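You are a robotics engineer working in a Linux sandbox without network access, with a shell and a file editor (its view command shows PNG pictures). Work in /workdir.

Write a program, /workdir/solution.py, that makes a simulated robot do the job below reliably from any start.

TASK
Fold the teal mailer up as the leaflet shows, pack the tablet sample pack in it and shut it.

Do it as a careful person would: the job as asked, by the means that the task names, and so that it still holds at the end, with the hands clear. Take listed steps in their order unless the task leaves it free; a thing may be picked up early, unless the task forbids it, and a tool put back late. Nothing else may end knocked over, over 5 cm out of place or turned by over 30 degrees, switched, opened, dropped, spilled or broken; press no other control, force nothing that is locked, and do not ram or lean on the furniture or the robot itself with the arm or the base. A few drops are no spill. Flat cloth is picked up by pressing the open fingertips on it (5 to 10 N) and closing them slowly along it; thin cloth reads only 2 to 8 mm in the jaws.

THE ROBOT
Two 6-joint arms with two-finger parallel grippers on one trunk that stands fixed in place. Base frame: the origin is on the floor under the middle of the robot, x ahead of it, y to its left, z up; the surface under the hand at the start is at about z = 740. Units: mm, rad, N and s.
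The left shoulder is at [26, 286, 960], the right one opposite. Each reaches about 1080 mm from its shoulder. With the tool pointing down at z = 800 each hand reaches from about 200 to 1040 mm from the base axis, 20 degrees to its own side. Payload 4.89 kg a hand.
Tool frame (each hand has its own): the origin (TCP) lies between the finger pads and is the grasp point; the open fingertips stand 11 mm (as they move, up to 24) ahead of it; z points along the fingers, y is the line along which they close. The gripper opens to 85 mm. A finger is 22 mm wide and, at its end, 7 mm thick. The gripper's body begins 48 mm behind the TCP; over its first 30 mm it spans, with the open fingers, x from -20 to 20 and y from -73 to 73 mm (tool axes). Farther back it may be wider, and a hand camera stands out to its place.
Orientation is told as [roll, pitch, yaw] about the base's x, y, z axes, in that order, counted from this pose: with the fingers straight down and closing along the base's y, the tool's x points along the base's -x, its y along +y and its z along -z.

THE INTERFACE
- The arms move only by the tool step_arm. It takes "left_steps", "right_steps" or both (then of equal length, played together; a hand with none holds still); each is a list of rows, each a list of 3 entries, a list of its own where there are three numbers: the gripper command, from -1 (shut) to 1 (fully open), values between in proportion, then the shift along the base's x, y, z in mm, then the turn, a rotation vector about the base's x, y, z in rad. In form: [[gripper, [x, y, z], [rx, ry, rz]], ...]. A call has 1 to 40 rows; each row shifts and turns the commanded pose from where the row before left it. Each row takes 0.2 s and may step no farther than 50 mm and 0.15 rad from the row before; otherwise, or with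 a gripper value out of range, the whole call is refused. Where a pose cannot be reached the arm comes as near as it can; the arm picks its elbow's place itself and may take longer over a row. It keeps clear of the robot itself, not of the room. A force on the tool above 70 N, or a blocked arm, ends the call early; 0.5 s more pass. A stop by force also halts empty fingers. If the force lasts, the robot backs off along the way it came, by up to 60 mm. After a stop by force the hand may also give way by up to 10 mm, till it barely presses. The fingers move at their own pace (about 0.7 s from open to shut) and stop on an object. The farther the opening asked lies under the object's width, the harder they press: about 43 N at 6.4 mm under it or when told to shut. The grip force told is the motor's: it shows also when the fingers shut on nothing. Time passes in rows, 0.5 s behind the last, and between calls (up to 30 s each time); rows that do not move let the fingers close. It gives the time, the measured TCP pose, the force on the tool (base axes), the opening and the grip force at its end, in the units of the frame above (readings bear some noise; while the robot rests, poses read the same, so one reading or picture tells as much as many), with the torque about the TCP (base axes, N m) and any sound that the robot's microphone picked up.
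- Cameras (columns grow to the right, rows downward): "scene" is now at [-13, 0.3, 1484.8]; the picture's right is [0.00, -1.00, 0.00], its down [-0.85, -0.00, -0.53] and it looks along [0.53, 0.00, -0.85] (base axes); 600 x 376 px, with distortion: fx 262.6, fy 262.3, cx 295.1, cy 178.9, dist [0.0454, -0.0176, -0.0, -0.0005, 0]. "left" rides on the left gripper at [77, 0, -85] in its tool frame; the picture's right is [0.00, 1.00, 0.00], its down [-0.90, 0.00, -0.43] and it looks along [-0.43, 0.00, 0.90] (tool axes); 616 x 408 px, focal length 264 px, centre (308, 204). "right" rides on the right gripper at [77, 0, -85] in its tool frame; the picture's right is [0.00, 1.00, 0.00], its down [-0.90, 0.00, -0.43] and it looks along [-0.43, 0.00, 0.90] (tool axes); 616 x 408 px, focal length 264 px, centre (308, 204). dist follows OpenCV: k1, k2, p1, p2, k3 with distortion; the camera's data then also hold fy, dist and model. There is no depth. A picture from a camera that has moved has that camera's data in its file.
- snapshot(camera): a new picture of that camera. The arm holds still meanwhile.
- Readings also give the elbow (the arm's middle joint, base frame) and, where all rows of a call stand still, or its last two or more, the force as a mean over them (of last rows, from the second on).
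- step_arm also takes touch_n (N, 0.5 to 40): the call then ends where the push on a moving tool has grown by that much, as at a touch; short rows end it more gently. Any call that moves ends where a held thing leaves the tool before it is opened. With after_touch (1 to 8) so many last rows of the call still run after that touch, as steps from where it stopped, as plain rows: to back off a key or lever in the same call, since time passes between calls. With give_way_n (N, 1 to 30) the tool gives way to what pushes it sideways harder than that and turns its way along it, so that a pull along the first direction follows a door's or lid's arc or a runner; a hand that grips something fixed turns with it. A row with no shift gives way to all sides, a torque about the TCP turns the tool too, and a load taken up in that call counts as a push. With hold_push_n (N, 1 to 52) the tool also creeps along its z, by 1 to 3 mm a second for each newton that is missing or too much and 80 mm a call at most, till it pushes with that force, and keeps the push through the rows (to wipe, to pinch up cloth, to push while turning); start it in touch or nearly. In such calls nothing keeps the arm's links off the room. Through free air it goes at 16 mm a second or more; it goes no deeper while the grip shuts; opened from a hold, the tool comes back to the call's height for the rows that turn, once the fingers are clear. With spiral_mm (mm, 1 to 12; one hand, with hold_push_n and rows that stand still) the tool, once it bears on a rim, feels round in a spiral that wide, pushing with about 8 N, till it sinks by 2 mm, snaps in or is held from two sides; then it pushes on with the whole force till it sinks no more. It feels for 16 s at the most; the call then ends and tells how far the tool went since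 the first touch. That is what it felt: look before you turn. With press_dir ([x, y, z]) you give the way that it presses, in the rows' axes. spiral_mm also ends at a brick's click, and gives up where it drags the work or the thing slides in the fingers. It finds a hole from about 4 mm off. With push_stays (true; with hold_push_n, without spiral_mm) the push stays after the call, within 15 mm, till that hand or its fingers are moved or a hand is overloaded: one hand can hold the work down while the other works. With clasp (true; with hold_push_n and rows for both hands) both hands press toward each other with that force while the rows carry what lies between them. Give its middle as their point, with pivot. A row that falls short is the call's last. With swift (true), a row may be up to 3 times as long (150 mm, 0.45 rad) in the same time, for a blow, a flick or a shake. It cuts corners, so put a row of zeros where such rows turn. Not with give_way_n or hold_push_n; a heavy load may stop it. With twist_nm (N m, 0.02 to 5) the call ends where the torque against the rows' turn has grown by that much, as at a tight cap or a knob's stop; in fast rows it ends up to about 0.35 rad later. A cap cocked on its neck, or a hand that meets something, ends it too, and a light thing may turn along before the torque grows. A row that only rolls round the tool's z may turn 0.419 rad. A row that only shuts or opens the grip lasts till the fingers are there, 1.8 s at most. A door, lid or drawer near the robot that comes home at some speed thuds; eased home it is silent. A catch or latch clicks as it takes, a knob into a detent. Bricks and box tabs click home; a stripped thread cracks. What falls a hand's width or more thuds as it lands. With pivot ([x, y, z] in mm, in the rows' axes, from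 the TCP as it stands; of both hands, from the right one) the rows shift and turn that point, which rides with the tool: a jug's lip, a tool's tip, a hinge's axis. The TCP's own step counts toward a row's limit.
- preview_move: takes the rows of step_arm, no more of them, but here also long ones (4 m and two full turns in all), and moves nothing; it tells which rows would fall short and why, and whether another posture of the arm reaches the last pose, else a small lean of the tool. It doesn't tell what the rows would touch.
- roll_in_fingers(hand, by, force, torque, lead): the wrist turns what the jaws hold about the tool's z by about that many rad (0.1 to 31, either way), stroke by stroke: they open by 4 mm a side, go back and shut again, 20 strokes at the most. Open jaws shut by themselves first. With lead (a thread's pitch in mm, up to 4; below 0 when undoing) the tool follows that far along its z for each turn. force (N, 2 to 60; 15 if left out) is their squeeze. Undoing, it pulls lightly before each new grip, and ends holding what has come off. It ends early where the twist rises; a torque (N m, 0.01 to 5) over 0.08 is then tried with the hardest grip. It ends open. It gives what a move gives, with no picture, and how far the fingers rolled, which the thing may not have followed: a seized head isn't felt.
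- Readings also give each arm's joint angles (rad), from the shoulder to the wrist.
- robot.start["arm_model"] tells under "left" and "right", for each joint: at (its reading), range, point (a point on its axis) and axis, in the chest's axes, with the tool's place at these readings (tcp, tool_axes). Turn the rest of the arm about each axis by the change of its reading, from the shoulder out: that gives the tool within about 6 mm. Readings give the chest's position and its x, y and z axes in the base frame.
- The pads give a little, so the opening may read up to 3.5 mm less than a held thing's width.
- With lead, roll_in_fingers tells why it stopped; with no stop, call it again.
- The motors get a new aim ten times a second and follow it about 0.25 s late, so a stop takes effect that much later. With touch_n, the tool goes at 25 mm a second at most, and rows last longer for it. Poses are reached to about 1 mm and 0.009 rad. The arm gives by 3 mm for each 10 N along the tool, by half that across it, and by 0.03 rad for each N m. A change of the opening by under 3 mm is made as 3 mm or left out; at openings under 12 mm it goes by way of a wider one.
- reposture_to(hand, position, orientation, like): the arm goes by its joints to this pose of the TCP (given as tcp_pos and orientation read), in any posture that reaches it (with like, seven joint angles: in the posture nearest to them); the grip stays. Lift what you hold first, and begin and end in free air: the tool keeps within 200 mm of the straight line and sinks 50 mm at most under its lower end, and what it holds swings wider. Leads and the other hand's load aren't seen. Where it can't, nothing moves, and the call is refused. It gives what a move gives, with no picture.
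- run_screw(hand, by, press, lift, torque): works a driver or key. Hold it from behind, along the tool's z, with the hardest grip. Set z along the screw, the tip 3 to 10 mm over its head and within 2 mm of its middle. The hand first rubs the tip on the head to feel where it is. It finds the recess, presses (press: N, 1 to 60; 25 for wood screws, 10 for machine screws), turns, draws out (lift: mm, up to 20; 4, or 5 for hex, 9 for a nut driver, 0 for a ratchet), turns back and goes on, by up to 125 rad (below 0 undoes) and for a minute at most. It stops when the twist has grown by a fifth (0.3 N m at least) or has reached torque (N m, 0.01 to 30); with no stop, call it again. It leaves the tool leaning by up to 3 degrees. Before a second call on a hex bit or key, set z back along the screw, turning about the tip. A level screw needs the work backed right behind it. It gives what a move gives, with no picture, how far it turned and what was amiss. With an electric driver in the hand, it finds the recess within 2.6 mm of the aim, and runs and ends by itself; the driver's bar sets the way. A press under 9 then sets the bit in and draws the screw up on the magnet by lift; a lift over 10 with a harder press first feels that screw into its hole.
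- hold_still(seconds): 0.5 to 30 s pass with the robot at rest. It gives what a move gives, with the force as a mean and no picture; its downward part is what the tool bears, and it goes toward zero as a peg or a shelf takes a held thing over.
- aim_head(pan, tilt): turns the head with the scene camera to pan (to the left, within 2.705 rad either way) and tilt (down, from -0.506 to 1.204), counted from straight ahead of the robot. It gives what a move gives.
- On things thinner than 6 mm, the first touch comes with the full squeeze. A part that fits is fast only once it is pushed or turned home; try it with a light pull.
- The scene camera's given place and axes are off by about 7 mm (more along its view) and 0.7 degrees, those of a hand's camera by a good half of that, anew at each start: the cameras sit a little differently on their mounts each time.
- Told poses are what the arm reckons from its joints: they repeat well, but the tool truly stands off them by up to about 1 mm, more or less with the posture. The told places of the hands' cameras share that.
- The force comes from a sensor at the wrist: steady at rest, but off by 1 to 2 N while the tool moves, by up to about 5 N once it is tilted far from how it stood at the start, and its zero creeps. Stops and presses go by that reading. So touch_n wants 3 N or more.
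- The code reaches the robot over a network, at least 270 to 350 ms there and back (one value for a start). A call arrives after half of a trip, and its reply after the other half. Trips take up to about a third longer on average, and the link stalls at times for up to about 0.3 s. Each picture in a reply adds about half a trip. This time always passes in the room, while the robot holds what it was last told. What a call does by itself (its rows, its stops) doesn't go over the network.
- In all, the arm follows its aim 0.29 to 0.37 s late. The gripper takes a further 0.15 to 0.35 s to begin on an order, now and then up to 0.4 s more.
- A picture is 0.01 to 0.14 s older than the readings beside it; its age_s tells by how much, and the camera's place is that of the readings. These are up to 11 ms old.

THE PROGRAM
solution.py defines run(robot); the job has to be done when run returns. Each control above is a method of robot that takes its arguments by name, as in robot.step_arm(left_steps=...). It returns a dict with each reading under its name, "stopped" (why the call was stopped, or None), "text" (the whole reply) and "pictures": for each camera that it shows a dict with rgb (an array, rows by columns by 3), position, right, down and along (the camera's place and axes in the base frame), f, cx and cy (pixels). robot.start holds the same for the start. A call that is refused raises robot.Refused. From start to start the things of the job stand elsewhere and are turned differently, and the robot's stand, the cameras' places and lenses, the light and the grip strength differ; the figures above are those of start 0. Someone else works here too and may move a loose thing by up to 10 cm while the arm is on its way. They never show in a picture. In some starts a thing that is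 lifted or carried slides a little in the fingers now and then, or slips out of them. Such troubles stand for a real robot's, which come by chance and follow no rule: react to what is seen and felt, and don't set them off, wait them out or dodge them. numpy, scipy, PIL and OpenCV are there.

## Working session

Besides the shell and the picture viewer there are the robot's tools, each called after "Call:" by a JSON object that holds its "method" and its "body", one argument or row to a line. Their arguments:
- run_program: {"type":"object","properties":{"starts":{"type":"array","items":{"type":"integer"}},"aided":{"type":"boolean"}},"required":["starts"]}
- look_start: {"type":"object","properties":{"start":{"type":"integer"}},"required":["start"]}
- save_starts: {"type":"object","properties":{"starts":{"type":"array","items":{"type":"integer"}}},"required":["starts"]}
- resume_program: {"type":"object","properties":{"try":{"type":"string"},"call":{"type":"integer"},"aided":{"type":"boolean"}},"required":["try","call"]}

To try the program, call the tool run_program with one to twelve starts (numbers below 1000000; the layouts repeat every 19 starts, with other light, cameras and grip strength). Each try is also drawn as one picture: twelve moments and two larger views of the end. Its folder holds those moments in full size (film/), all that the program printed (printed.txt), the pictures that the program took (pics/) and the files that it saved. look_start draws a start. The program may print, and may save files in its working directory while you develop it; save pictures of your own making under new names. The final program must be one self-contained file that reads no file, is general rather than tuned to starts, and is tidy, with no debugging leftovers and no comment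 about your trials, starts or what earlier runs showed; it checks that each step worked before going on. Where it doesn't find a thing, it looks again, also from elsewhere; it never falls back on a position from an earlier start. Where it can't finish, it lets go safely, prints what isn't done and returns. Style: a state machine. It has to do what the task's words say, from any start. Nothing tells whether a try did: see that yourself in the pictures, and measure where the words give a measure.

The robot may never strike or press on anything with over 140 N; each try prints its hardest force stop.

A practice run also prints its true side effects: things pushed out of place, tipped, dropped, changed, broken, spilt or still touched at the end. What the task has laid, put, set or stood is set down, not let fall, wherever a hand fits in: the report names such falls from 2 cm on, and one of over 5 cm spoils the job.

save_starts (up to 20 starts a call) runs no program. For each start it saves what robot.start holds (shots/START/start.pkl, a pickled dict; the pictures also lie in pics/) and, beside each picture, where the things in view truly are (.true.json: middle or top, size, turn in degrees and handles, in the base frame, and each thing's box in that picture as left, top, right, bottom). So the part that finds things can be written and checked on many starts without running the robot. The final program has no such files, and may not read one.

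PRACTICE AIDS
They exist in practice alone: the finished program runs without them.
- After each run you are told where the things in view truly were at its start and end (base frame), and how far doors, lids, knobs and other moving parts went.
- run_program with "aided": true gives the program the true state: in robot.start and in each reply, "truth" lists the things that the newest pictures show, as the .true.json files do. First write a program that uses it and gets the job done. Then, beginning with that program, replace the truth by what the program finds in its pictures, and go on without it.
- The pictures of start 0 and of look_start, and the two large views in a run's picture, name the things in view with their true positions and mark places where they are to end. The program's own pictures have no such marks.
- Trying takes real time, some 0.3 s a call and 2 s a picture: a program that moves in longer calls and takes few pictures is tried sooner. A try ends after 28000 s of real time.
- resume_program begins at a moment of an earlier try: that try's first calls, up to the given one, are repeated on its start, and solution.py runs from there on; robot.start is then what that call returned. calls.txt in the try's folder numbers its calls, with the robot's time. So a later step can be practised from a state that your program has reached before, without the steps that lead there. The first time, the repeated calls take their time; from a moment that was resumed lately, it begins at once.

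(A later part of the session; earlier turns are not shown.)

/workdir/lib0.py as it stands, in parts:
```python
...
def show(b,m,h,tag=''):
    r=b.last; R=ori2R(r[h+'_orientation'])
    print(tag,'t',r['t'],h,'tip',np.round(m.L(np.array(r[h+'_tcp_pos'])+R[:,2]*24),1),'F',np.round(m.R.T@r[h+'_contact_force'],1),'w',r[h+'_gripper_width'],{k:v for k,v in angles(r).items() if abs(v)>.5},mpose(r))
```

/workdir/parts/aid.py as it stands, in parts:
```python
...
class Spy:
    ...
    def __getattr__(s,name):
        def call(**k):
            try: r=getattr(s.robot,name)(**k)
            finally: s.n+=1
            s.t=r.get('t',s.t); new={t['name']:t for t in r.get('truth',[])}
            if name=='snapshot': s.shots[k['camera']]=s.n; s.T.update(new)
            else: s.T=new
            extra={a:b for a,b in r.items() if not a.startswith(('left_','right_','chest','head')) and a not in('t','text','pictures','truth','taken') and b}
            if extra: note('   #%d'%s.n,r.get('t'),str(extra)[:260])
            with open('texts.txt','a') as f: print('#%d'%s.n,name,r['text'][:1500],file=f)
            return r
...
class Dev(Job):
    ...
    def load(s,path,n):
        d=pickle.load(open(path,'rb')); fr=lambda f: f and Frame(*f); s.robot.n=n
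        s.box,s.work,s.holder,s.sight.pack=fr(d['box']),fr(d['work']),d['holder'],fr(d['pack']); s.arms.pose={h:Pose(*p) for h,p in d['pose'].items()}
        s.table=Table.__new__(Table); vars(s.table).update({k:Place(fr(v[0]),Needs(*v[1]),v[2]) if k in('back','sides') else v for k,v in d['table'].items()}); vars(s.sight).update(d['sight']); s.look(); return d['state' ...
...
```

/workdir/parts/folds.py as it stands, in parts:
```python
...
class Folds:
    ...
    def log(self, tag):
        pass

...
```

Call:
{"method": "run_program", "body": {
  "starts": [0,1,4,9,10,12],
  "aided": true
}}

```text
start 0: the program ran to its end; ended at 561 s after 226 calls; force stops 0; side effects: none; picture: runs/028_start0/film.png
truly, at the start (base frame, mm): teal mailer middle [462.0, -131.0, 741.0], turned -58.0 degrees; tablet sample pack middle [451.0, 106.0, 754.0], turned -131.0 degrees; teal mailer inside top [465.0, -129.0, 743.0], turned -58.0 degrees; teal mailer left lid wing middle [549.0, 45.0, 741.0], turned to 0.0 degrees (shut 90.0, open 0.0); teal mailer tuck flap middle [669.0, 0.0, 741.0], turned to -0.0 degrees (shut 90.0, open 0.0); teal mailer right inner wall middle [559.0, -285.0, 741.0], turned to 0.0 degrees (shut 90.0, open 0.0); teal mailer right wall top middle [543.0, -260.0, 741.0], turned to 0.0 degrees (shut 90.0, open 0.0); teal mailer lid middle [602.0, -42.0, 741.0], turned to -0.0 degrees (shut 90.0, open 0.0); yellow plug middle [470.0, -544.0, 747.0], turned 0.0 degrees; teal mailer right front ear middle [453.0, -272.0, 741.0], turned to -0.0 degrees (shut 90.0, open 0.0); teal mailer right outer wall middle [526.0, -234.0, 741.0], turned to -0.0 degrees (shut 90.0, open 0.0); teal mailer left back ear middle [470.0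, 10.0, 741.0], turned to 0.0 degrees (shut 90.0, open 0.0); teal mailer right back ear middle [593.0, -184.0, 741.0], turned to 0.0 degrees (shut 90.0, open 0.0); green plug middle [390.0, -544.0, 747.0], turned 0.0 degrees; red plug middle [430.0, -588.0, 747.0], turned 0.0 degrees; teal mailer back wall middle [533.0, -86.0, 741.0], turned to -0.0 degrees (shut 90.0, open 0.0)
truly, at the end (base frame, mm): teal mailer left wall top middle [474.0, -9.0, 796.0], turned to 92.3 degrees (shut 90.0, open 0.0); teal mailer right wall top middle [458.0, -188.0, 796.0], turned to 92.7 degrees (shut 90.0, open 0.0); teal mailer left outer wall middle [474.0, -5.0, 769.0], turned to 89.5 degrees (shut 90.0, open 0.0); teal mailer right outer wall middle [457.0, -192.0, 769.0], turned to 89.5 degrees (shut 90.0, open 0.0); teal mailer left lid wing middle [473.0, -19.0, 775.0], turned to 96.1 degrees (shut 90.0, open 0.0); teal mailer left inner wall middle [474.0, -13.0, 769.0], turned to 86.9 degrees (shut 90.0, open 0.0); teal mailer right lid wing middle [458.0, -179.0, 775.0], turned to 94.0 degrees (shut 90.0, open 0.0); teal mailer right inner wall middle [458.0, -185.0, 769.0], turned to 86.6 degrees (shut 90.0, open 0.0); teal mailer lid middle [466.0, -99.0, 795.0], turned to 90.3 degrees (shut 90.0, open 0.0); teal mailer tuck flap middle [412.0, -94.0, 770.0], turned to 89.2 degrees (shut 90.0, open 0.0); teal mailer front wall middle [409.0, -93.0, 769.0], turned to 89.2 degrees (shut 90.0, open 0.0); teal mailer back wall middle [522.0, -104.0, 769.0], turned to 91.1 degrees (shut 90.0, open 0.0); green plug middle [390.0, -544.0, 747.0], turned 0.0 degrees; yellow plug middle [470.0, -544.0, 747.0], turned 0.0 degrees; red plug middle [430.0, -588.0, 747.0],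 turned 0.0 degrees; blue plug middle [350.0, -588.0, 747.0], turned 0.0 degrees
truly, parts that move: teal mailer left lid wing turns from 90 (shut) to 0 (open) degrees: 0 at the start, 0 to 166.5 on the way, 96.1 at the end; teal mailer tuck flap turns from 90 (shut) to 0 (open) degrees: -0 at the start, -0 to 114.9 on the way, 89.2 at the end; teal mailer right inner wall turns from 90 (shut) to 0 (open) degrees: 0 at the start, 0 to 109.1 on the way, 86.6 at the end; teal mailer right wall top turns from 90 (shut) to 0 (open) degrees: 0 at the start, 0 to 98.3 on the way, 92.7 at the end; teal mailer lid turns from 90 (shut) to 0 (open) degrees: -0 at the start, -17.8 to 90.3 on the way, 90.3 at the end; teal mailer right front ear turns from 90 (shut) to 0 (open) degrees: -0 at the start, -18.1 to 153.5 on the way, 89.5 at the end; teal mailer right outer wall turns from 90 (shut) to 0 (open) degrees: -0 at the start, -0 to 90.5 on the way, 89.5 at the end; teal mailer left back ear turns from 90 (shut) to 0 (open) degrees: 0 at the start, -57.5 to 150.2 on the way, 89.5 at the end
The mailer is folded, packed and shut.

start 1: the program ran to its end; ended at 628 s after 242 calls; force stops 0; side effects: post on the floor; picture: runs/028_start1/film.png
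truly, at the start (base frame, mm): teal mailer middle [445.0, -94.0, 741.0], turned 177.0 degrees; tablet sample pack middle [346.0, 159.0, 754.0], turned 46.0 degrees; teal mailer inside top [445.0, -98.0, 743.0], turned 177.0 degrees; teal mailer left lid wing middle [539.0, -266.0, 741.0], turned to 0.0 degrees (shut 90.0, open 0.0); teal mailer tuck flap middle [434.0, -339.0, 741.0], turned to -0.0 degrees (shut 90.0, open 0.0); teal mailer lid middle [437.0, -260.0, 741.0], turned to -0.0 degrees (shut 90.0, open 0.0); teal mailer left back ear middle [556.0, -181.0, 741.0], turned to 0.0 degrees (shut 90.0, open 0.0); teal mailer back wall middle [441.0, -178.0, 741.0], turned to -0.0 degrees (shut 90.0, open 0.0); yellow plug middle [420.0, -444.0, 747.0], turned 0.0 degrees; teal mailer right lid wing middle [335.0, -257.0, 741.0], turned to 0.0 degrees (shut 90.0, open 0.0); green plug middle [340.0, -444.0, 747.0], turned 0.0 degrees; teal mailer left outer wall middle [566.0, -99.0, 741.0], turned to -0.0 degrees (shut 90.0, open 0.0); red plug middle [380.0, -488.0, 747.0], turned 0.0 degrees; teal mailer left wall top middle [597.0, -100.0, 741.0], turned to 0.0 degrees (shut 90.0, open 0.0); teal mailer left inner wall middle [627.0, -102.0, 741.0], turned to 0.0 degrees (shut 90.0, open 0.0); teal mailer right back ear middle [327.0, -171.0, 741.0], turned to 0.0 degrees (shut 90.0, open 0.0)
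truly, at the end (base frame, mm): teal mailer middle [409.0, 475.0, 1.0], turned -1.0 degrees; tablet sample pack middle [413.0, 475.0, 17.0], turned 177.0 degrees; teal mailer inside top [409.0, 479.0, 3.0], turned -1.0 degrees
truly, parts that move: teal mailer left lid wing turns from 90 (shut) to 0 (open) degrees: 0 at the start, 0 to 163.5 on the way, 94.3 at the end; teal mailer tuck flap turns from 90 (shut) to 0 (open) degrees: -0 at the start, -93.6 to 82.3 on the way, -47.9 at the end; teal mailer lid turns from 90 (shut) to 0 (open) degrees: -0 at the start, -16.4 to 91.5 on the way, 20.6 at the end; teal mailer left back ear turns from 90 (shut) to 0 (open) degrees: 0 at the start, -65.4 to 153.8 on the way, 89.5 at the end; teal mailer back wall turns from 90 (shut) to 0 (open) degrees: -0 at the start, -0 to 158.4 on the way, 89.5 at the end; teal mailer right lid wing turns from 90 (shut) to 0 (open) degrees: 0 at the start, 0 to 165.9 on the way, 95.6 at the end; teal mailer left outer wall turns from 90 (shut) to 0 (open) degrees: -0 at the start, -0 to 90.5 on the way, 89.5 at the end; teal mailer left wall top turns from 90 (shut) to 0 (open) degrees: 0 at the start, -0.7 to 99.2 on the way, 92.2 at the end

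start 4: the program ran to its end; ended at 620 s after 223 calls; force stops 1, the hardest at 70 N; side effects: post front is still touched; picture: runs/028_start4/film.png
truly, at the start (base frame, mm): teal mailer middle [410.0, -225.0, 741.0], turned 20.0 degrees; tablet sample pack middle [315.0, 179.0, 754.0], turned -128.0 degrees; teal mailer inside top [409.0, -221.0, 743.0], turned 20.0 degrees; yellow plug middle [370.0, -494.0, 747.0], turned 0.0 degrees; teal mailer front wall middle [439.0, -304.0, 741.0], turned to 0.0 degrees (shut 90.0, open 0.0); red plug middle [330.0, -538.0, 747.0], turned 0.0 degrees; teal mailer left front ear middle [331.0, -342.0, 741.0], turned to -0.0 degrees (shut 90.0, open 0.0); green plug middle [290.0, -494.0, 747.0], turned 0.0 degrees; teal mailer right front ear middle [547.0, -264.0, 741.0], turned to -0.0 degrees (shut 90.0, open 0.0); mailer leaflet middle [759.0, -104.0, 873.0], turned -84.0 degrees; teal mailer right lid wing middle [449.0, -33.0, 741.0], turned to 0.0 degrees (shut 90.0, open 0.0); teal mailer right back ear middle [490.0, -108.0, 741.0], turned to 0.0 degrees (shut 90.0, open 0.0); teal mailer left outer wall middle [297.0, -267.0, 741.0], turned to -0.0 degrees (shut 90.0, open 0.0); teal mailer right outer wall middle [524.0, -184.0, 741.0], turned to -0.0 degrees (shut 90.0, open 0.0); teal mailer left wall top middle [268.0, -277.0, 741.0], turned to 0.0 degrees (shut 90.0, open 0.0); teal mailer right inner wall middle [582.0, -163.0, 741.0], turned to 0.0 degrees (shut 90.0, open 0.0)
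truly, at the end (base frame, mm): teal mailer middle [436.0, -3.0, 742.0], turned -89.0 degrees; tablet sample pack middle [636.0, 197.0, 754.0], turned -99.0 degrees; teal mailer inside top [440.0, -3.0, 743.0], turned -89.0 degrees; teal mailer front wall middle [379.0, -4.0, 769.0], turned to 90.0 degrees (shut 90.0, open 0.0); teal mailer right front ear middle [406.0, -95.0, 768.0], turned to 86.3 degrees (shut 90.0, open 0.0); teal mailer right back ear middle [473.0, -94.0, 771.0], turned to 85.7 degrees (shut 90.0, open 0.0); teal mailer right outer wall middle [439.0, -124.0, 742.0], turned to 0.4 degrees (shut 90.0, open 0.0); teal mailer back wall middle [496.0, -1.0, 769.0], turned to 82.3 degrees (shut 90.0, open 0.0); teal mailer lid middle [484.0, -2.0, 849.0], turned to 24.3 degrees (shut 90.0, open 0.0); teal mailer left front ear middle [402.0, 87.0, 768.0], turned to 88.3 degrees (shut 90.0, open 0.0); teal mailer right wall top middle [439.0, -154.0, 742.0], turned to 0.8 degrees (shut 90.0, open 0.0); teal mailer right lid wing middle [486.0, -104.0, 850.0], turned to 0.0 degrees (shut 90.0, open 0.0); teal mailer left lid wing middle [481.0, 101.0, 850.0], turned to 0.5 degrees (shut 90.0, open 0.0); teal mailer left back ear middle [469.0, 90.0, 771.0], turned to 84.7 degrees (shut 90.0, open 0.0); teal mailer right inner wall middle [440.0, -185.0, 743.0], turned to 0.5 degrees (shut 90.0, open 0.0); teal mailer tuck flap middle [461.0, -2.0, 924.0], turned to 0.8 degrees (shut 90.0, open 0.0)
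truly, parts that move: teal mailer front wall turns from 90 (shut) to 0 (open) degrees: 0 at the start, 0 to 147.6 on the way, 90 at the end; teal mailer left front ear turns from 90 (shut) to 0 (open) degrees: -0 at the start, -30.8 to 155.2 on the way, 88.3 at the end; teal mailer right front ear turns from 90 (shut) to 0 (open) degrees: -0 at the start, -30.8 to 151.9 on the way, 86.3 at the end; teal mailer right lid wing turns from 90 (shut) to 0 (open) degrees: 0 at the start, 0 to 0.1 on the way, 0 at the end; teal mailer right back ear turns from 90 (shut) to 0 (open) degrees: 0 at the start, -8.2 to 151.1 on the way, 85.7 at the end; teal mailer left outer wall turns from 90 (shut) to 0 (open) degrees: -0 at the start, -0.1 to 6.9 on the way, 0.2 at the end; teal mailer right outer wall turns from 90 (shut) to 0 (open) degrees: -0 at the start, -0 to 4.6 on the way, 0.4 at the end; teal mailer left wall top turns from 90 (shut) to 0 (open) degrees: 0 at the start, -0.6 to 3.5 on the way, 1.1 at the end
Step 'side left': stopped in row 12 (left hand): the force on the tool passed its limit at 70 N (the readings are from after the stop); the commanded pose is now the measured one.

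start 9: the program ran to its end; ended at 629 s after 241 calls; force stops 0; side effects: none; picture: runs/028_start9/film.png
truly, at the start (base frame, mm): teal mailer middle [416.0, -155.0, 741.0], turned -73.0 degrees; tablet sample pack middle [496.0, 113.0, 754.0], turned 18.0 degrees; teal mailer inside top [420.0, -154.0, 743.0], turned -73.0 degrees; teal mailer right inner wall middle [468.0, -329.0, 741.0], turned to 0.0 degrees (shut 90.0, open 0.0); teal mailer right wall top middle [459.0, -300.0, 741.0], turned to 0.0 degrees (shut 90.0, open 0.0); teal mailer right back ear middle [528.0, -241.0, 741.0], turned to 0.0 degrees (shut 90.0, open 0.0); teal mailer right outer wall middle [451.0, -271.0, 741.0], turned to -0.0 degrees (shut 90.0, open 0.0); yellow plug middle [420.0, -444.0, 747.0], turned 0.0 degrees; teal mailer right lid wing middle [606.0, -204.0, 741.0], turned to 0.0 degrees (shut 90.0, open 0.0); teal mailer right front ear middle [370.0, -288.0, 741.0], turned to -0.0 degrees (shut 90.0, open 0.0); red plug middle [380.0, -488.0, 747.0], turned 0.0 degrees; green plug middle [340.0, -444.0, 747.0], turned 0.0 degrees; teal mailer left lid wing middle [547.0, -9.0, 741.0], turned to 0.0 degrees (shut 90.0, open 0.0); teal mailer back wall middle [496.0, -131.0, 741.0], turned to -0.0 degrees (shut 90.0, open 0.0); teal mailer left back ear middle [462.0, -21.0, 741.0], turned to 0.0 degrees (shut 90.0, open 0.0); teal mailer lid middle [575.0, -107.0, 741.0], turned to -0.0 degrees (shut 90.0, open 0.0)
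truly, at the end (base frame, mm): teal mailer middle [487.0, 43.0, 741.0], turned -93.0 degrees; tablet sample pack middle [482.0, 43.0, 757.0], turned 86.0 degrees; teal mailer right lid wing middle [480.0, -37.0, 812.0], turned to 96.0 degrees (shut 90.0, open 0.0); teal mailer left lid wing middle [489.0, 123.0, 812.0], turned to 95.3 degrees (shut 90.0, open 0.0); teal mailer right wall top middle [482.0, -47.0, 796.0], turned to 92.6 degrees (shut 90.0, open 0.0); teal mailer left wall top middle [492.0, 133.0, 796.0], turned to 92.8 degrees (shut 90.0, open 0.0); teal mailer left outer wall middle [492.0, 136.0, 769.0], turned to 89.5 degrees (shut 90.0, open 0.0); teal mailer right outer wall middle [482.0, -51.0, 769.0], turned to 89.5 degrees (shut 90.0, open 0.0); teal mailer left inner wall middle [491.0, 129.0, 769.0], turned to 86.5 degrees (shut 90.0, open 0.0); teal mailer tuck flap middle [428.0, 46.0, 861.0], turned to 29.7 degrees (shut 90.0, open 0.0); teal mailer lid middle [497.0, 42.0, 828.0], turned to 53.9 degrees (shut 90.0, open 0.0); teal mailer front wall middle [431.0, 46.0, 769.0], turned to 90.9 degrees (shut 90.0, open 0.0); teal mailer back wall middle [543.0, 40.0, 769.0], turned to 91.3 degrees (shut 90.0, open 0.0); yellow plug middle [420.0, -444.0, 747.0], turned 0.0 degrees; green plug middle [340.0, -444.0, 747.0], turned 0.0 degrees; mailer leaflet middle [782.0, -103.0, 873.0], turned -78.0 degrees
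truly, parts that move: teal mailer right inner wall turns from 90 (shut) to 0 (open) degrees: 0 at the start, 0 to 102.9 on the way, 86.6 at the end; teal mailer right wall top turns from 90 (shut) to 0 (open) degrees: 0 at the start, -0.1 to 98.2 on the way, 92.6 at the end; teal mailer right back ear turns from 90 (shut) to 0 (open) degrees: 0 at the start, -52.1 to 149.9 on the way, 89.5 at the end; teal mailer right outer wall turns from 90 (shut) to 0 (open) degrees: -0 at the start, -0 to 90.5 on the way, 89.5 at the end; teal mailer right lid wing turns from 90 (shut) to 0 (open) degrees: 0 at the start, 0 to 166.2 on the way, 96 at the end; teal mailer right front ear turns from 90 (shut) to 0 (open) degrees: -0 at the start, -20.7 to 153.4 on the way, 89.5 at the end; teal mailer left lid wing turns from 90 (shut) to 0 (open) degrees: 0 at the start, 0 to 165.2 on the way, 95.3 at the end; teal mailer back wall turns from 90 (shut) to 0 (open) degrees: -0 at the start, -0 to 154.6 on the way, 91.3 at the end

start 10: the program ran to its end; ended at 211 s after 99 calls; force stops 1, the hardest at 70 N; side effects: none; picture: runs/028_start10/film.png
truly, at the start (base frame, mm): teal mailer middle [399.0, -222.0, 741.0], turned -79.0 degrees; tablet sample pack middle [402.0, 102.0, 754.0], turned 131.0 degrees; teal mailer inside top [403.0, -221.0, 743.0], turned -79.0 degrees; teal mailer right inner wall middle [434.0, -401.0, 741.0], turned to 0.0 degrees (shut 90.0, open 0.0); teal mailer right back ear middle [503.0, -319.0, 741.0], turned to 0.0 degrees (shut 90.0, open 0.0); teal mailer right wall top middle [429.0, -371.0, 741.0], turned to 0.0 degrees (shut 90.0, open 0.0); teal mailer right outer wall middle [423.0, -341.0,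 741.0], turned to -0.0 degrees (shut 90.0, open 0.0); teal mailer right lid wing middle [583.0, -290.0, 741.0], turned to 0.0 degrees (shut 90.0, open 0.0); yellow plug middle [470.0, -544.0, 747.0], turned 0.0 degrees; teal mailer right front ear middle [340.0, -351.0, 741.0], turned to -0.0 degrees (shut 90.0, open 0.0); green plug middle [390.0, -544.0, 747.0], turned 0.0 degrees; teal mailer back wall middle [482.0, -206.0, 741.0], turned to -0.0 degrees (shut 90.0, open 0.0); red plug middle [430.0, -588.0, 747.0], turned 0.0 degrees; teal mailer lid middle [563.0, -190.0, 741.0], turned to -0.0 degrees (shut 90.0, open 0.0); blue plug middle [350.0, -588.0, 747.0], turned 0.0 degrees; teal mailer front wall middle [317.0, -238.0, 741.0], turned to 0.0 degrees (shut 90.0, open 0.0)
truly, at the end (base frame, mm): teal mailer middle [426.0, -211.0, 741.0], turned -86.0 degrees; tablet sample pack middle [640.0, 118.0, 754.0], turned 86.0 degrees; teal mailer inside top [430.0, -211.0, 743.0], turned -86.0 degrees; teal mailer left inner wall middle [413.0, -29.0, 742.0], turned to -0.0 degrees (shut 90.0, open 0.0); teal mailer right inner wall middle [440.0, -393.0, 742.0], turned to 0.0 degrees (shut 90.0, open 0.0); teal mailer left wall top middle [415.0, -60.0, 742.0], turned to -0.0 degrees (shut 90.0, open 0.0); teal mailer right wall top middle [438.0, -363.0, 742.0], turned to 0.0 degrees (shut 90.0, open 0.0); teal mailer left outer wall middle [417.0, -90.0, 742.0], turned to 0.0 degrees (shut 90.0, open 0.0); teal mailer right outer wall middle [435.0, -332.0, 742.0], turned to 0.0 degrees (shut 90.0, open 0.0); teal mailer right front ear middle [353.0, -332.0, 748.0], turned to -0.0 degrees (shut 90.0, open 0.0); teal mailer left back ear middle [500.0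, -91.0, 742.0], turned to 0.1 degrees (shut 90.0, open 0.0); teal mailer left front ear middle [336.0, -103.0, 748.0], turned to 0.0 degrees (shut 90.0, open 0.0); teal mailer right back ear middle [517.0, -319.0, 742.0], turned to 0.0 degrees (shut 90.0, open 0.0); yellow plug middle [470.0, -544.0, 747.0], turned 0.0 degrees; green plug middle [390.0, -544.0, 747.0], turned 0.0 degrees; teal mailer left lid wing middle [586.0, -97.0, 742.0], turned to 0.0 degrees (shut 90.0, open 0.0)
truly, parts that move: teal mailer right inner wall turns from 90 (shut) to 0 (open) degrees: 0 at the start, 0 to 0 on the way, 0 at the end; teal mailer right back ear turns from 90 (shut) to 0 (open) degrees: 0 at the start, 0 to 0 on the way, 0 at the end; teal mailer right wall top turns from 90 (shut) to 0 (open) degrees: 0 at the start, 0 to 0 on the way, 0 at the end; teal mailer right outer wall turns from 90 (shut) to 0 (open) degrees: -0 at the start, -0 to 0.1 on the way, 0 at the end; teal mailer right lid wing turns from 90 (shut) to 0 (open) degrees: 0 at the start, 0 to 0 on the way, 0 at the end; teal mailer right front ear turns from 90 (shut) to 0 (open) degrees: -0 at the start, -0 to -0 on the way, -0 at the end; teal mailer back wall turns from 90 (shut) to 0 (open) degrees: -0 at the start, -0.3 to 0.1 on the way, -0 at the end; teal mailer lid turns from 90 (shut) to 0 (open) degrees: -0 at the start, -0 to 0.1 on the way, 0 at the end
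Step 'front_wall': stopped in row 3 (right hand): the force on the tool passed its limit at 70 N (the readings are from after the stop); the commanded pose is now the measured one.
Not done: the step 'front_wall' and all that follows it.

start 12: the program ran to its end; ended at 627 s after 253 calls; force stops 0; side effects: post lid is still touched; picture: runs/028_start12/film.png
truly, at the start (base frame, mm): teal mailer middle [592.0, -79.0, 741.0], turned -7.0 degrees; tablet sample pack middle [735.0, 254.0, 754.0], turned 100.0 degrees; teal mailer inside top [593.0, -75.0, 743.0], turned -7.0 degrees; teal mailer front wall middle [582.0, -162.0, 741.0], turned to 0.0 degrees (shut 90.0, open 0.0); teal mailer right front ear middle [696.0, -175.0, 741.0], turned to -0.0 degrees (shut 90.0, open 0.0); teal mailer left front ear middle [469.0, -147.0, 741.0], turned to -0.0 degrees (shut 90.0, open 0.0); teal mailer right outer wall middle [713.0, -93.0, 741.0], turned to -0.0 degrees (shut 90.0, open 0.0); yellow plug middle [520.0, -394.0, 747.0], turned 0.0 degrees; teal mailer tuck flap middle [622.0, 164.0, 741.0], turned to -0.0 degrees (shut 90.0, open 0.0); teal mailer right wall top middle [743.0, -97.0, 741.0], turned to 0.0 degrees (shut 90.0, open 0.0); teal mailer right inner wall middle [773.0, -101.0, 741.0], turned to 0.0 degrees (shut 90.0, open 0.0); teal mailer left outer wall middle [472.0, -65.0, 741.0], turned to -0.0 degrees (shut 90.0, open 0.0); green plug middle [440.0, -394.0, 747.0], turned 0.0 degrees; red plug middle [480.0, -438.0, 747.0], turned 0.0 degrees; teal mailer back wall middle [602.0, 5.0, 741.0], turned to -0.0 degrees (shut 90.0, open 0.0); teal mailer left wall top middle [442.0, -61.0, 741.0], turned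 to 0.0 degrees (shut 90.0, open 0.0)
truly, at the end (base frame, mm): teal mailer middle [543.0, 46.0, 741.0], turned -97.0 degrees; tablet sample pack middle [544.0, 47.0, 757.0], turned 81.0 degrees; teal mailer inside top [547.0, 45.0, 743.0], turned -97.0 degrees; teal mailer tuck flap middle [470.0, 55.0, 829.0], turned to -0.1 degrees (shut 90.0, open 0.0); teal mailer lid middle [546.0, 45.0, 810.0], turned to 75.4 degrees (shut 90.0, open 0.0); teal mailer front wall middle [487.0, 53.0, 769.0], turned to 89.4 degrees (shut 90.0, open 0.0); teal mailer left lid wing middle [550.0, 126.0, 791.0], turned to 95.7 degrees (shut 90.0, open 0.0); teal mailer right lid wing middle [530.0, -33.0, 791.0], turned to 96.2 degrees (shut 90.0, open 0.0); teal mailer left wall top middle [555.0, 135.0, 796.0], turned to 92.1 degrees (shut 90.0, open 0.0); teal mailer right wall top middle [532.0, -44.0, 796.0], turned to 91.3 degrees (shut 90.0, open 0.0); teal mailer back wall middle [599.0, 39.0, 769.0], turned to 90.6 degrees (shut 90.0, open 0.0); teal mailer right inner wall middle [532.0, -40.0, 769.0], turned to 87.9 degrees (shut 90.0, open 0.0); teal mailer left outer wall middle [555.0, 139.0, 769.0], turned to 89.5 degrees (shut 90.0, open 0.0); teal mailer right outer wall middle [531.0, -47.0, 769.0], turned to 89.5 degrees (shut 90.0, open 0.0); yellow plug middle [520.0, -394.0, 747.0], turned 0.0 degrees; green plug middle [440.0, -394.0, 747.0], turned 0.0 degrees
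truly, parts that move: teal mailer front wall turns from 90 (shut) to 0 (open) degrees: 0 at the start, 0 to 143 on the way, 89.4 at the end; teal mailer right front ear turns from 90 (shut) to 0 (open) degrees: -0 at the start, -18.7 to 154.7 on the way, 89.5 at the end; teal mailer left front ear turns from 90 (shut) to 0 (open) degrees: -0 at the start, -18.7 to 150.6 on the way, 89.5 at the end; teal mailer right outer wall turns from 90 (shut) to 0 (open) degrees: -0 at the start, -0 to 90.5 on the way, 89.5 at the end; teal mailer tuck flap turns from 90 (shut) to 0 (open) degrees: -0 at the start, -26.8 to 84.8 on the way, -0.1 at the end; teal mailer right wall top turns from 90 (shut) to 0 (open) degrees: 0 at the start, -0.1 to 98.2 on the way, 91.3 at the end; teal mailer right inner wall turns from 90 (shut) to 0 (open) degrees: 0 at the start, 0 to 108.9 on the way, 87.9 at the end; teal mailer left outer wall turns from 90 (shut) to 0 (open) degrees: -0 at the start, -0 to 90.5 on the way, 89.5 at the end
Step 'pack': stopped in row 6 (left hand): the held thing left the tool; the commanded pose is now the measured one.
Step 'pack': stopped in row 13 (left hand): the held thing left the tool; the commanded pose is now the measured one.
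```

```bash
cd /workdir; cat > tmp/show.sh <<'EOF'
#!/bin/bash
# show.sh run start from to [width]
sed -n "/${3:-.}/,/${4:-ZZZ}/p" /workdir/runs/$1_start$2/log.txt | sed -E "s/  +/ /g; s/\[ /[/g; s/'//g" | cut -c1-${5:-170}
EOF
for s in 0 1 4 9 10 12; do echo "start $s:" $(grep -E "^ *[0-9.]+ (=|TROU)" runs/028_start$s/log.txt | sed -E 's/ l\[.*//; s/ +/ /g; s/#/@/; s/=//' | cut -c1-40 | tr '\n' ';'); done; grep -c HELPED runs/028_start*/log.txt; python - <<'EOF'
import pickle
f=open('/workdir/runs/028_start0/looks.pkl','rb'); c=[]
while 1:
    try: d=pickle.load(f)
    except EOFError: break
    if 'cpu' in d: c.append(round(d['cpu'],1))
print(c,sum(c))
EOF
```

```text
start 0: 12.7 park_pack @10; 35.3 park_pack @20; 35.3 front_wall @20; 93.7 park_pack @43; 93.7 turn_blank @43;111.7 back_wall @53;168.7 ears right @71;215.2 ears left @89;262.0 straighten @107;281.6 side left @117;317.8 side right @134;371.9 pack @157;418.4 pack @173;418.4 wing left @173;450.8 wing right @188;491.0 tuck @204;525.0 shut @216;
start 1: 11.6 park_pack @10; 38.6 park_pack @20; 38.6 front_wall @20; 82.2 park_pack @38; 82.2 turn_blank @38;106.3 back_wall @48;165.2 ears right @66;209.8 ears left @84;260.0 straighten @102;284.2 side left @112;324.0 side right @129;380.4 pack @152;423.1 pack @168;423.1 wing left @168;455.3 wing right @183;494.7 tuck @199;528.8 shut @211;565.1 shut @222;596.3 shut @232;626.1 shut @242;
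start 4: 11.4 park_pack @10; 39.0 park_pack @20; 39.0 front_wall @20; 81.7 park_pack @38; 81.7 turn_blank @38;107.4 back_wall @48;166.8 back_wall @66;241.4 back_wall @89;317.0 back_wall @113;395.6 back_wall @137;466.7 ears right @160;514.5 ears left @178;561.5 straighten @196;584.6 side left @206;597.5 TROUBLE stopped in row 12 (left ha;607.0 side left @218;
start 9: 11.8 park_pack @10; 40.2 park_pack @20; 40.2 front_wall @20; 90.0 park_pack @38; 90.0 turn_blank @38;109.5 back_wall @48;166.8 ears right @66;215.0 ears left @84;261.6 straighten @102;284.2 side left @112;325.1 side right @129;380.4 pack @152;423.9 pack @168;423.9 wing left @168;456.3 wing right @183;495.5 tuck @199;528.6 shut @211;562.7 shut @221;595.7 shut @231;626.9 shut @241;
start 10: 11.9 park_pack @10; 36.6 park_pack @20; 36.6 front_wall @20; 77.9 front_wall @38;109.1 front_wall @51;139.4 front_wall @64;170.4 front_wall @77;196.0 TROUBLE stopped in row 3 (right ha;
start 12: 11.9 park_pack @10; 11.9 front_wall @10; 74.4 park_pack @33; 74.4 turn_blank @33; 96.4 back_wall @43;155.2 ears right @61;198.9 ears left @79;247.6 straighten @97;270.2 side left @107;307.0 side right @124;363.2 pack @147;392.3 TROUBLE stopped in row 6 (left han;402.2 pack @165;426.8 TROUBLE stopped in row 13 (left ha;436.8 pack @182;472.3 pack @197;472.3 wing left @197;505.0 wing right @212;543.2 tuck @228;576.3 shut @240;615.3 shut @252;
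runs/028_start0/log.txt:5
runs/028_start1/log.txt:11
runs/028_start10/log.txt:0
runs/028_start12/log.txt:2
runs/028_start4/log.txt:6
runs/028_start9/log.txt:3
[1.0, 2.3, 1.5, 0.6, 0.7, 1.1, 7.3, 1.9, 1.1, 2.9, 1.0, 2.2, 2.8, 1.2, 1.1, 2.0, 2.8, 0.8, 2.2, 2.6, 1.9, 0.8, 1.9, 2.3, 3.9, 2.1, 2.4, 4.2, 1.9, 4.4, 1.9] 66.8
```

```bash
cd /workdir && tmp/show.sh 028 0 . ZZZ 150 | grep -E "see|=|HELP|pack |#" | grep -vE "^ ?[0-9.]+ [a-z]" | sed -E 's/ l\[.*//' | tr '\n' '|' | cut -c1-6000
```

```text
=survey #0| #1 1.9 {"left joints allow a turn about the tools z of": [3.316, -2.793], "right joints allow a turn about the tools z of": [3.142, -2.793]}| see scene [6.2 8.6] 0.2 238 4 | #3 8.2 {"left joints allow a turn about the tools z of": [1.745, -4.189], "right joints allow a turn about the tools z of": [4.712, -1.222]}| #7 12.7 {"left joints allow a turn about the tools z of": [3.316, -2.618], "right joints allow a turn about the tools z of": [3.142, -2.793]}| see scene [0.1 0.3] 0.4 238 4 | see scene [0.1 0.3] 0.4 238 4 | see left [0.1 0.3] 0.4 240 0 | see right [0.1 0.3] 0.4 238 3 | see scene [0.1 0.3] 0.4 238 4 | see left [0.1 0.3] 0.4 219 5 | see right [0.1 0.3] 0.4 233 6 | pack True 1.81 [-1.3 1.1 14.7] 0.0| 12.7 =park_pack #10| pack True 1.81 [-1.3 1.1 14.7] 0.0| #11 22.6 {"left joints allow a turn about the tools z of": [4.189, -1.745]}| pack True 1.84 [-1.9 -0.4 14.7] 0.5| #14 27.2 {"left joints allow a turn about the tools z of": [4.189, -1.745]}| #15 30.4 {"left joints allow a turn about the tools z of": [3.316, -2.618]}| #16 32.8 {"left joints allow a turn about the tools z of": [3.316, -2.618]}| #17 35.3 {"left joints allow a turn about the tools z of": [3.316, -2.618], "right joints allow a turn about the tools z of": [3.142, -2.793]}| see 1 [-0.3 0.1] 0.4 684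 11 | 35.3 =park_pack #20| pack True 1.88 [-1.9 2.8 14.7] 1.0| 35.3 =front_wall #20| #21 43.1 {"left joints allow a turn about the tools z of": [0.873, -5.061], "right joints allow a turn about the tools z of": [4.887, -1.047]}| see 2 [-0.6 0.7] 0.3 343 70 | #25 49.5 {"left joints allow a turn about the tools z of": [0.873, -5.061]}| #26 51.1 {"right joints allow a turn about the tools z of": [4.887, -1.047]}| #27 53.2 {"right joints allow a turn about the tools z of": [4.887, -1.047]}| #28 55.6 {"right joints allow a turn about the tools z of": [4.887, -1.047]}| #29 58.7 {"right joints allow a turn about the tools z of": [4.887, -1.047]}| #30 61.6 {"right joints allow a turn about the tools z of": [4.887, -1.047]}| #31 63.0 {"right joints allow a turn about the tools z of": [4.887, -1.047]}| #32 65.2 {"right joints allow a turn about the tools z of": [4.887, -1.047]}| #33 67.5 {"right joints allow a turn about the tools z of": [4.887, -1.047]}| #34 70.7 {"right joints allow a turn about the tools z of": [4.887, -1.047]}| #35 72.7 {"right joints allow a turn about the tools z of": [4.887, -1.047]}| #36 78.2 {"right joints allow a turn about the tools z of": [4.887, -1.047]}| #38 86.4 {"right joints allow a turn about the tools z of": [4.887, -1.047]}| #39 88.0 {"left joints allow a turn about the tools z of": [0.873, -5.061]}| #40 93.7 {"left joints allow a turn about the tools z of": [3.316, -2.618], "right joints allow a turn about the tools z of": [3.142, -2.793]}| see 1 [-0.1 -0.6] 0.6 708 22 Lfe -0/-6 Rfe 1/-6| 93.7 =park_pack #43| pack True 1.88 [-2.2 2.8 14.7] 0.5| 93.7 =turn_blank #43| #44 99.0 {"right joints allow a turn about the tools z of": [3.491, -2.443]}| #45 101.8 {"left joints allow a turn about the tools z of": [2.793, -3.142]}| see 1 [-1.3 -0.7] 0.5 268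 15 Lfe -0/-6 Rfe 0/-6| #48 106.1 {"left joints allow a turn about the tools z of": [2.793, -3.142]}| #49 109.5 {"left joints allow a turn about the tools z of": [2.269, -3.665]}| #50 111.7 {"right joints allow a turn about the tools z of": [3.491, -2.443]}| see 1 [-0. -1.6] 0.6 343 23 F 82/89 Lfe -0/-6 Rfe 0/-6|111.7 =back_wall #53| #54 115.3 {"left joints allow a turn about the tools z of": [2.269, -3.84]}| see 1 [0. -1.] 0.7 341 20 Lfe -0/-6 Rfe 0/-6| #58 122.3 {"left joints allow a turn about the tools z of": [2.094, -3.84], "right joints allow a turn about the tools z of": [3.316, -2.793]}| #59 126.3 {"left joints allow a turn about the tools z of": [2.094, -3.84]}| #60 130.4 {"left joints allow a turn about the tools z of": [2.967, -2.967]}| #61 134.0 {"right joints allow a turn about the tools z of": [3.491, -2.618]}| #62 137.8 {"right joints allow a turn about the tools z of": [3.491, -2.443]}| #63 143.2 {"left joints allow a turn about the tools z of": [1.745, -4.189], "right joints allow a turn about the tools z of": [4.363, -1.571]}| #64 150.8 {"right joints allow a turn about the tools z of": [4.189, -1.92]}| #66 162.5 {"right joints allow a turn about the tools z of": [4.363, -1.571]}| #67 164.1 {stopped: stopped in row 3 (left hand): the held thing left the tool; the commanded pose is now the measured one, "left joints allow a turn| #68 168.7 {"left joints allow a turn about the tools z of": [3.142, -2.793], "right joints allow a turn about the tools z of": [3.491, -2.618]}| see 2 [0.2 -0.6] 1.0 649 77 Lfe -1/-6 Rfe -0/-6|168.7 =ears right #71| #72 178.7 {"right joints allow a turn about the tools z of": [3.491, -2.618]}| #73 182.2 {"left joints allow a turn about the tools z of": [2.269, -3.84]}| see 2 [-0.1 -1.4] 1.1 253 29 Lfe -1/-6 Rfe -0/-6| #76 187.8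 {"left joints allow a turn about the tools z of": [2.269, -3.84]}| #77 189.6 {"left joints allow a turn about the tools z of": [2.094, -3.84], "right joints allow a turn about the tools z of": [3.316, -2.618]}| #78 191.1 {"left joints allow a turn about the tools z of": [2.094, -3.84]}| see 1 [-0.2 -1.6] 0.7 384 34 Lfe -1/-6 Rfe -0/-6| #82 201.9 {"right joints allow a turn about the tools z of": [3.142, -2.793]}| #83 203.9 {"right joints allow a turn about the tools z of": [3.491, -2.443]}| #84 211.7 {"right joints allow a turn about the tools z of": [3.316, -2.793]}| #85 213.7 {"right joints allow a turn about the tools z of": [3.491, -2.443]}| #86 215.2 {"right joints allow a turn about the tools z of": [3.316, -2.618]}| see 1 [-0.3 -1.4] 0.6 408 23 Lfe -1/-6|215.2 =ears left #89| #90 222.4 {"left joints allow a turn about the tools z of": [2.094, -3.84]}| #91 226.2 {"left joints allow a turn about the tools z of": [3.142, -2.793]}| #92 229.7 {"right joints allow a turn about the tools z of": [4.189, -1.745]}| see 1 [-0.2 0.1] 0.6 278 18 Lfe -1/-6| #95 234.3 {"right joints allow 
```

```bash
cd /workdir && sed -i "s/if not a.startswith(('left_','right_','chest','head'))/if not a.startswith(('left','right','chest','head'))/" parts/aid.py && cat > tmp/show.sh <<'EOF'
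#!/bin/bash
# show.sh run start from to [width]
sed -n "/${3:-.}/,/${4:-ZZZ}/p" /workdir/runs/$1_start$2/log.txt | sed -E 's/,? ?"(left|right) joints allow[^]]*\]//g; s/,? ?"(left|right) joints allow.*//' | grep -v '{}$' | sed -E "s/  +/ /g; s/\[ /[/g; s/'//g; s/; the commanded pose is now the measured one//" | cut -c1-${5:-170}
EOF
tmp/show.sh 028 0 "=ears left" ZZZ 150 | grep -E "see|=[a-z]+.* #|HELP|pack |#" | sed -E 's/ l\[.*//' | tr '\n' '|' | cut -c1-4000; echo; echo; tmp/show.sh 028 0 "=front_wall" "=park" | cut -c1-110
```

```text
215.2 =ears left #89| see 1 [-0.2 0.1] 0.6 278 18 Lfe -1/-6| see 2 [0.4 -0.1] 0.2 372 43 Lfe -1/-6| see 1 [-0.7 0.2] 0.3 392 33 Lfe 0/87| HELPED left front ear|262.0 =straighten #107| see 1 [-0. -0.7] 0.8 397 36 | see 1 [-0.1 -0.2] 0.9 394 35 |281.6 =side left #117| see 2 [-0.3 -0.6] 0.1 391 41 | #129 314.1 {, heard: click, click}| see 2 [-1.7 -0.4] 1.2 330 48 Lt 86/93 Li 94/86 Rbe 90/84|317.8 =side right #134| see 1 [-1.7 -4.4] 1.1 261 22 Lt 86/93 Li 94/86 Rfe 95/87 Rbe 92/84| HELPED pose None| see 2 [-0.4 -0.9] 0.6 406 41 Lt 86/93 Li 94/86| #152 368.1 {, heard: click, click}| see 2 [0.1 -1.7] 0.1 362 48 Lt 86/93 Li 94/86 Rt 86/93 Ri 94/86|371.9 =pack #157| see 2 [0.2 -1.5] 0.6 302 40 Lt 86/93 Li 94/86 Rt 86/93 Ri 94/86| pack True 1.19 [-1.8 0. 14.7] 2.0| pack True 1.8 [0.5 -0. 14.7] 1.5| see 1 [-1.1 -1.8] 0.4 662 39 Lt 86/93 Li 94/87 Rt 86/93 Ri 94/86|418.4 =pack #173|418.4 =wing left #173| see 2 [-1. -2.8] 1.4 241 54 Lt 86/93 Li 94/87 Rt 86/93 Ri 94/86| see 2 [-0.9 -1.3] 0.2 386 61 Lt 86/93 Li 94/87 Rt 86/93 Ri 94/86| see 2 [-1.4 -1. ] 0.9 383 51 Lt 86/93 Li 94/87 Rt 86/93 Ri 94/86|450.8 =wing right #188| see 2 [-1.3 -4.3] 0.3 270 26 Lw 101/96 Lt 86/93 Li 94/87 Rt 86/93 Ri 94/86| HELPED pose None| see 2 [-0.7 -1.6] 0.6 364 52 Lt 86/92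 Li 94/87 Rt 86/93 Ri 94/86| see 2 [-0.5 -1. ] 0.8 388 54 Lt 86/92 Li 94/87 Rt 86/93 Ri 94/86|491.0 =tuck #204| see 2 [0.1 -1.3] 0.8 312 56 Lt 86/92 Rw 120/94 Rt 86/93 Ri 94/87| HELPED right wing| see 2 [0.9 -1.6] 0.8 286 87 tuck 30/42 Lt 86/92 Li 94/87 Rt 86/93 Ri 94/87| HELPED tuck|525.0 =shut #216| see 1 [-0.1 -0.9] 0.7 629 57 lid 84/90 Lt 86/92 Li 94/87 Rt 86/93 Ri 94/87|


 35.3 =front_wall #20 l[0,1,0] w0 r[0,-1,1] w0 [0 0 2] 0 0 
 see 2 [-0.6 0.7] 0.3 343 70 
 53.2 table l[-8,-6,36] w0 r[-1,-2,8] w41 [-1 1 2] 0 0 
 55.6 edge l[-8,-6,35] w0 r[1,-3,4] w41 [-1 1 2] 0 0 
 55.6 0.8 -1.5 l[-8,-6,35] w0 r[1,-3,4] w41 [-1 1 2] 0 0 
 58.7 creased l[-8,-6,36] w0 r[0,0,0] w40 [-1 1 2] 0 0 
 65.2 table l[-7,-5,35] w0 r[-3,-2,11] w41 [-1 1 2] 0 0 
 67.5 edge l[-7,-5,35] w0 r[2,-5,1] w41 [0 0 2] 0 0 
 67.5 0.6 -1.4 l[-7,-5,35] w0 r[2,-5,1] w41 [0 0 2] 0 0 
 70.7 creased l[-6,0,32] w0 r[1,-15,8] w42 [0 2 2] 0 0 F=42
 72.7 let go l[-6,0,33] w0 r[0,0,1] w40 [1 3 2] 0 0 F=16
 78.2 over l[-4,0,33] w0 r[0,-4,12] w0 [1 3 2] 0 0 F=141 Lfe=-13 Rfe=-13
 84.0 held l[-4,0,32] w0 r[0,-3,10] w0 [1 3 2] 0 0 F=143 Lfe=-18 Rfe=-18
 88.0 front up l[0,0,-2] w0 r[0,-1,0] w0 [0 2 3] 0 0 F=83 Lfe=-6 Rfe=-6
 see 1 [-0.1 -0.6] 0.6 708 22 Lfe -0/-6 Rfe 1/-6
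 93.7 =park_pack #43 l[0,1,-1] w0 r[0,-1,1] w0 [0 -1 3] 1 0 F=83 Lfe=-6 Rfe=-6
```

```bash
cd /workdir && for s in 10 12; do echo; tmp/show.sh 028 $s "=front_wall" "=park" | cut -c1-110 | head -$((s==10?48:24)); done
```

```text
 36.6 =front_wall #20 l[-1,0,0] w0 r[0,0,0] w0 [-1 0 2] 1 0 
 see 2 [-1.5 1.2] 0.7 303 44 
 54.8 table l[-7,-5,33] w0 r[1,0,4] w40 [-1 1 2] 1 0 
 56.9 edge l[-7,-5,34] w0 r[1,-3,0] w40 [-1 1 2] 1 0 
 56.9 -0.9 -1.1 l[-7,-5,34] w0 r[1,-3,0] w40 [-1 1 2] 1 0 
 59.9 creased l[-5,-1,32] w0 r[0,-13,6] w43 [0 3 2] 1 0 F=42
 61.8 let go l[-5,-2,32] w0 r[0,0,0] w40 [0 3 2] 1 0 F=16
 #31 63.2 {right hand out of reach, approached as far as the arm can: "row 2 (row 2: the arm would meet the ro
 63.2 over l[-5,-1,32] w0 r[0,0,1] w0 [0 3 2] 1 0 F=16
 69.1 held l[-5,-1,32] w0 r[0,0,1] w0 [0 3 2] 1 0 F=16
 #33 70.2 {right hand out of reach, approached as far as the arm can: "row 1 (row 1: the arm would meet the ro
 71.7 front up l[0,0,-2] w0 r[0,0,1] w0 [0 3 3] 1 0 F=16
 see 1 [-0.4 0.6] 1.1 664 11 
 77.9 =front_wall #38 l[-1,0,0] w0 r[0,0,0] w0 [0 1 3] 1 0 F=16
 see 2 [-1.1 2. ] 0.4 294 46 
 92.5 let go l[-8,-7,34] w0 r[1,0,1] w40 [-1 2 2] 0 0 F=11
 #44 94.5 {right hand out of reach, approached as far as the arm can: "row 2 (row 2: the arm would meet the ro
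 94.5 over l[-7,-6,34] w0 r[0,0,1] w0 [-1 2 2] 0 0 F=13
100.3 held l[-7,-6,33] w0 r[0,0,1] w0 [-1 2 2] 0 0 F=13
 #46 101.4 {right hand out of reach, approached as far as the arm can: "row 1 (row 1: the arm would meet the r
102.9 front up l[-1,0,-2] w0 r[0,0,1] w0 [-1 2 3] 0 0 F=13
 see 1 [-1.4 0.6] 0.7 651 12 
109.1 =front_wall #51 l[-1,0,0] w0 r[1,0,0] w0 [-1 1 3] 1 0 F=13
 see 2 [-1.2 2. ] 0.5 284 34 
123.5 let go l[-9,-7,36] w0 r[0,0,1] w40 [-1 2 2] 1 0 F=13
 #57 124.8 {right hand out of reach, approached as far as the arm can: "row 2 (row 2: the arm would meet the r
124.8 over l[-8,-7,36] w0 r[0,0,1] w0 [-1 2 2] 1 0 F=13
130.6 held l[-8,-6,36] w0 r[0,0,0] w0 [0 2 2] 1 0 F=13
 #59 131.8 {right hand out of reach, approached as far as the arm can: "row 1 (row 1: the arm would meet the r
133.3 front up l[-1,0,-2] w0 r[0,0,0] w0 [0 2 3] 1 0 F=13
 see 1 [-0.6 -0.1] 0.7 646 17 
139.4 =front_wall #64 l[-1,0,0] w0 r[0,0,0] w0 [-1 0 3] 1 0 F=13
 see 2 [-0.7 1.4] 0.9 284 36 
154.1 let go l[-9,-7,39] w0 r[0,-1,0] w40 [-1 1 2] 1 0 F=13
 #70 155.8 {right hand out of reach, approached as far as the arm can: "row 1 (row 1: the arm would meet the r
155.8 over l[-9,-8,39] w0 r[0,0,0] w0 [-1 1 2] 1 0 F=13
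161.6 held l[-8,-7,39] w0 r[0,0,0] w0 [-1 1 2] 1 0 F=13
 #72 162.8 {right hand out of reach, approached as far as the arm can: "row 1 (row 1: the arm would meet the r
164.3 front up l[-1,0,-2] w0 r[0,-1,0] w0 [-1 1 3] 1 0 F=13
 see 1 [-1.1 -0. ] 1.1 643 20 
170.4 =front_wall #77 l[-1,0,0] w0 r[0,0,0] w0 [-1 0 3] 1 0 F=13
 see 2 [-1.6 1.3] 1.2 267 31 
 see 2 [-0.9 1. ] 0.8 259 29 
 see 2 [-1.5 1.3] 1.3 261 31 
194.8 let go l[-9,-9,40] w0 r[3,-8,2] w39 [-2 1 2] 1 0 F=13
 #91 196.0 {stopped: stopped in row 3 (right hand): the force on the tool passed its limit at 70 N (the readin
196.0 TROUBLE stopped in row 3 (right hand): the force on the tool passed its limit at 70 N (the readings are 
 #92 198.1 {, stops so far: 1, the hardest at 70 N}

 11.9 =front_wall #10 l[1,1,0] w0 r[0,0,0] w0 [0 0 1] 0 0 
 see 2 [-0.5 -0. ] -0.2 391 52 
 35.4 table l[-6,3,28] w0 r[-3,-1,7] w40 [1 0 1] 0 0 
 37.8 edge l[-6,3,28] w0 r[0,-4,4] w40 [1 0 1] 0 0 
 37.8 0.7 -2.4 l[-6,3,28] w0 r[0,-4,4] w40 [1 0 1] 0 0 
 41.0 creased l[-6,3,28] w0 r[0,0,0] w40 [1 0 1] 0 0 
 46.6 table l[-5,2,28] w0 r[-1,-1,9] w40 [1 0 1] 0 0 
 49.1 edge l[-5,3,28] w0 r[-1,-8,1] w41 [1 0 1] 0 0 
 49.1 0.2 -1.2 l[-5,3,28] w0 r[-1,-8,1] w41 [1 0 1] 0 0 
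 52.3 creased l[-4,7,28] w0 r[1,-15,7] w42 [0 1 1] 0 0 F=44
 54.4 let go l[-4,6,28] w0 r[0,0,0] w40 [0 1 1] 0 0 F=18
 60.0 over l[-3,7,28] w0 r[0,-4,12] w0 [1 1 1] 0 0 F=142 Lfe=-14 Rfe=-14
 65.9 held l[-3,6,28] w0 r[0,-3,10] w0 [1 1 1] 0 0 F=143 Lfe=-19 Rfe=-19
 69.9 front up l[1,1,1] w0 r[0,0,0] w0 [0 1 2] 0 0 F=84 Lfe=-6 Rfe=-6
 see 1 [-0.4 -0.4] 0.0 704 23 Lfe -1/-6 Rfe -1/-6
 74.4 =park_pack #33 l[0,1,0] w0 r[0,0,0] w0 [0 0 2] 0 0 F=84 Lfe=-6 Rfe=-6
```

```bash
cd /workdir && grep -h "out of reach" runs/028_start*/texts.txt | cut -c1-700 | sort | uniq -c | sort -rn | head -3; grep -l "out of reach" runs/028_start*/texts.txt; grep -A32 "^#31 " runs/028_start10/texts.txt | cut -c1-400 | head -30; for s in 1 4 9; do echo $s; tmp/show.sh 028 $s "=front_wall" "=park" | grep -E "table|edge|creased|^ ?[0-9.]+ -?[0-9]" | cut -c1-80; done
```

```text
      3 right hand out of reach, approached as far as the arm can: row 13 (row 13: the arm would meet the robot's body; short by 21.0 mm and 0.052 rad)
      2 right hand out of reach, approached as far as the arm can: row 13 (row 13: the arm would meet the robot's body; short by 23.0 mm and 0.052 rad)
      1 right hand out of reach, approached as far as the arm can: row 5 (row 5: the arm would meet the robot's body; short by 3.0 mm and 0.0 rad)
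runs/028_start10/texts.txt
runs/028_start4/texts.txt
runs/028_start9/texts.txt
#31 step_arm t: 63.2
left_tcp_pos: [416.3, -171.1, 767.6]
left_orientation: [0.005, -0.614, -2.965]
left_contact_force: [-2.3, 5.0, 32.2]
left_ft_torque: [0.0, 0.39, 0.01]
left_gripper_width: 0.0
left_grip_force: 14.7
left_joint angles: [0.674, 0.878, 0.0, 1.302, 1.747, 1.121, -2.391]
left_elbow: [310.9, 211.0, 1231.9]
right_tcp_pos: [262.0, -186.0, 789.2]
right_orientation: [-0.199, 0.0, 1.747]
right_contact_force: [0.3, -0.3, 0.8]
right_ft_torque: [0.04, 0.06, 0.01]
right_gripper_width: 0.0
right_grip_force: 20.5
right_joint angles: [0.456, 0.075, 0.0, 2.786, 3.051, 1.625, -1.297]
right_elbow: [85.0, -400.1, 1384.0]
right hand out of reach, approached as far as the arm can: row 2 (row 2: the arm would meet the robot's body; short by 9.0 mm and 0.07 rad)
right joints allow a turn about the tool's z of: [4.363, -1.745]
chest position: [-0.4, 0.3, 960.0]
chest axes: [[1.0, 0.0, 0.0005], [0.0, 1.0, -0.0003], [-0.0005, 0.0003, 1.0]]
head pan, tilt: [-0.18, 1.044]
#32 hold_still t: 69.1
left_tcp_pos: [416.4, -171.2, 767.6]
left_orientation: [0.005, -0.614, -2.965]
left_contact_force: [-2.3, 4.8, 32.1]
left_mean force: [-2.33, 4.8, 32.08]
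left_ft_torque: [-0.01, 0.37, 0.01]
left_gripper_width: 0.0
left_grip_force: 15.6
1
 55.4 table l[0,-1,10] w40 r[5,1,40] w0 [0 -1 2] 0 0 
 57.8 edge l[0,-8,0] w41 r[5,1,40] w0 [0 -1 2] 0 0 
 57.8 1.4 -0.8 l[0,-8,0] w41 r[5,1,40] w0 [0 -1 2] 0 0 
 60.8 creased l[-1,-12,6] w42 r[5,2,40] w0 [0 -1 2] 0 0 F=45
4
 55.3 table l[-2,5,35] w0 r[-4,-5,15] w42 [0 0 5] 0 0 
 57.7 edge l[-2,5,35] w0 r[0,-6,4] w41 [0 0 5] 0 0 
 57.7 2.3 -1.4 l[-2,5,35] w0 r[0,-6,4] w41 [0 0 5] 0 0 
 60.7 creased l[-2,5,35] w0 r[-1,-15,8] w44 [0 0 5] 0 0 F=44
9
 59.3 table l[-8,-8,39] w0 r[-2,-4,12] w42 [0 1 3] 1 0 
 61.7 edge l[-8,-8,39] w0 r[0,-2,3] w40 [0 1 3] 1 0 
 61.7 1.7 -0.8 l[-8,-8,39] w0 r[0,-2,3] w40 [0 1 3] 1 0 
 64.7 creased l[-7,-6,38] w0 r[0,-11,2] w42 [1 2 3] 1 0 F=41
```

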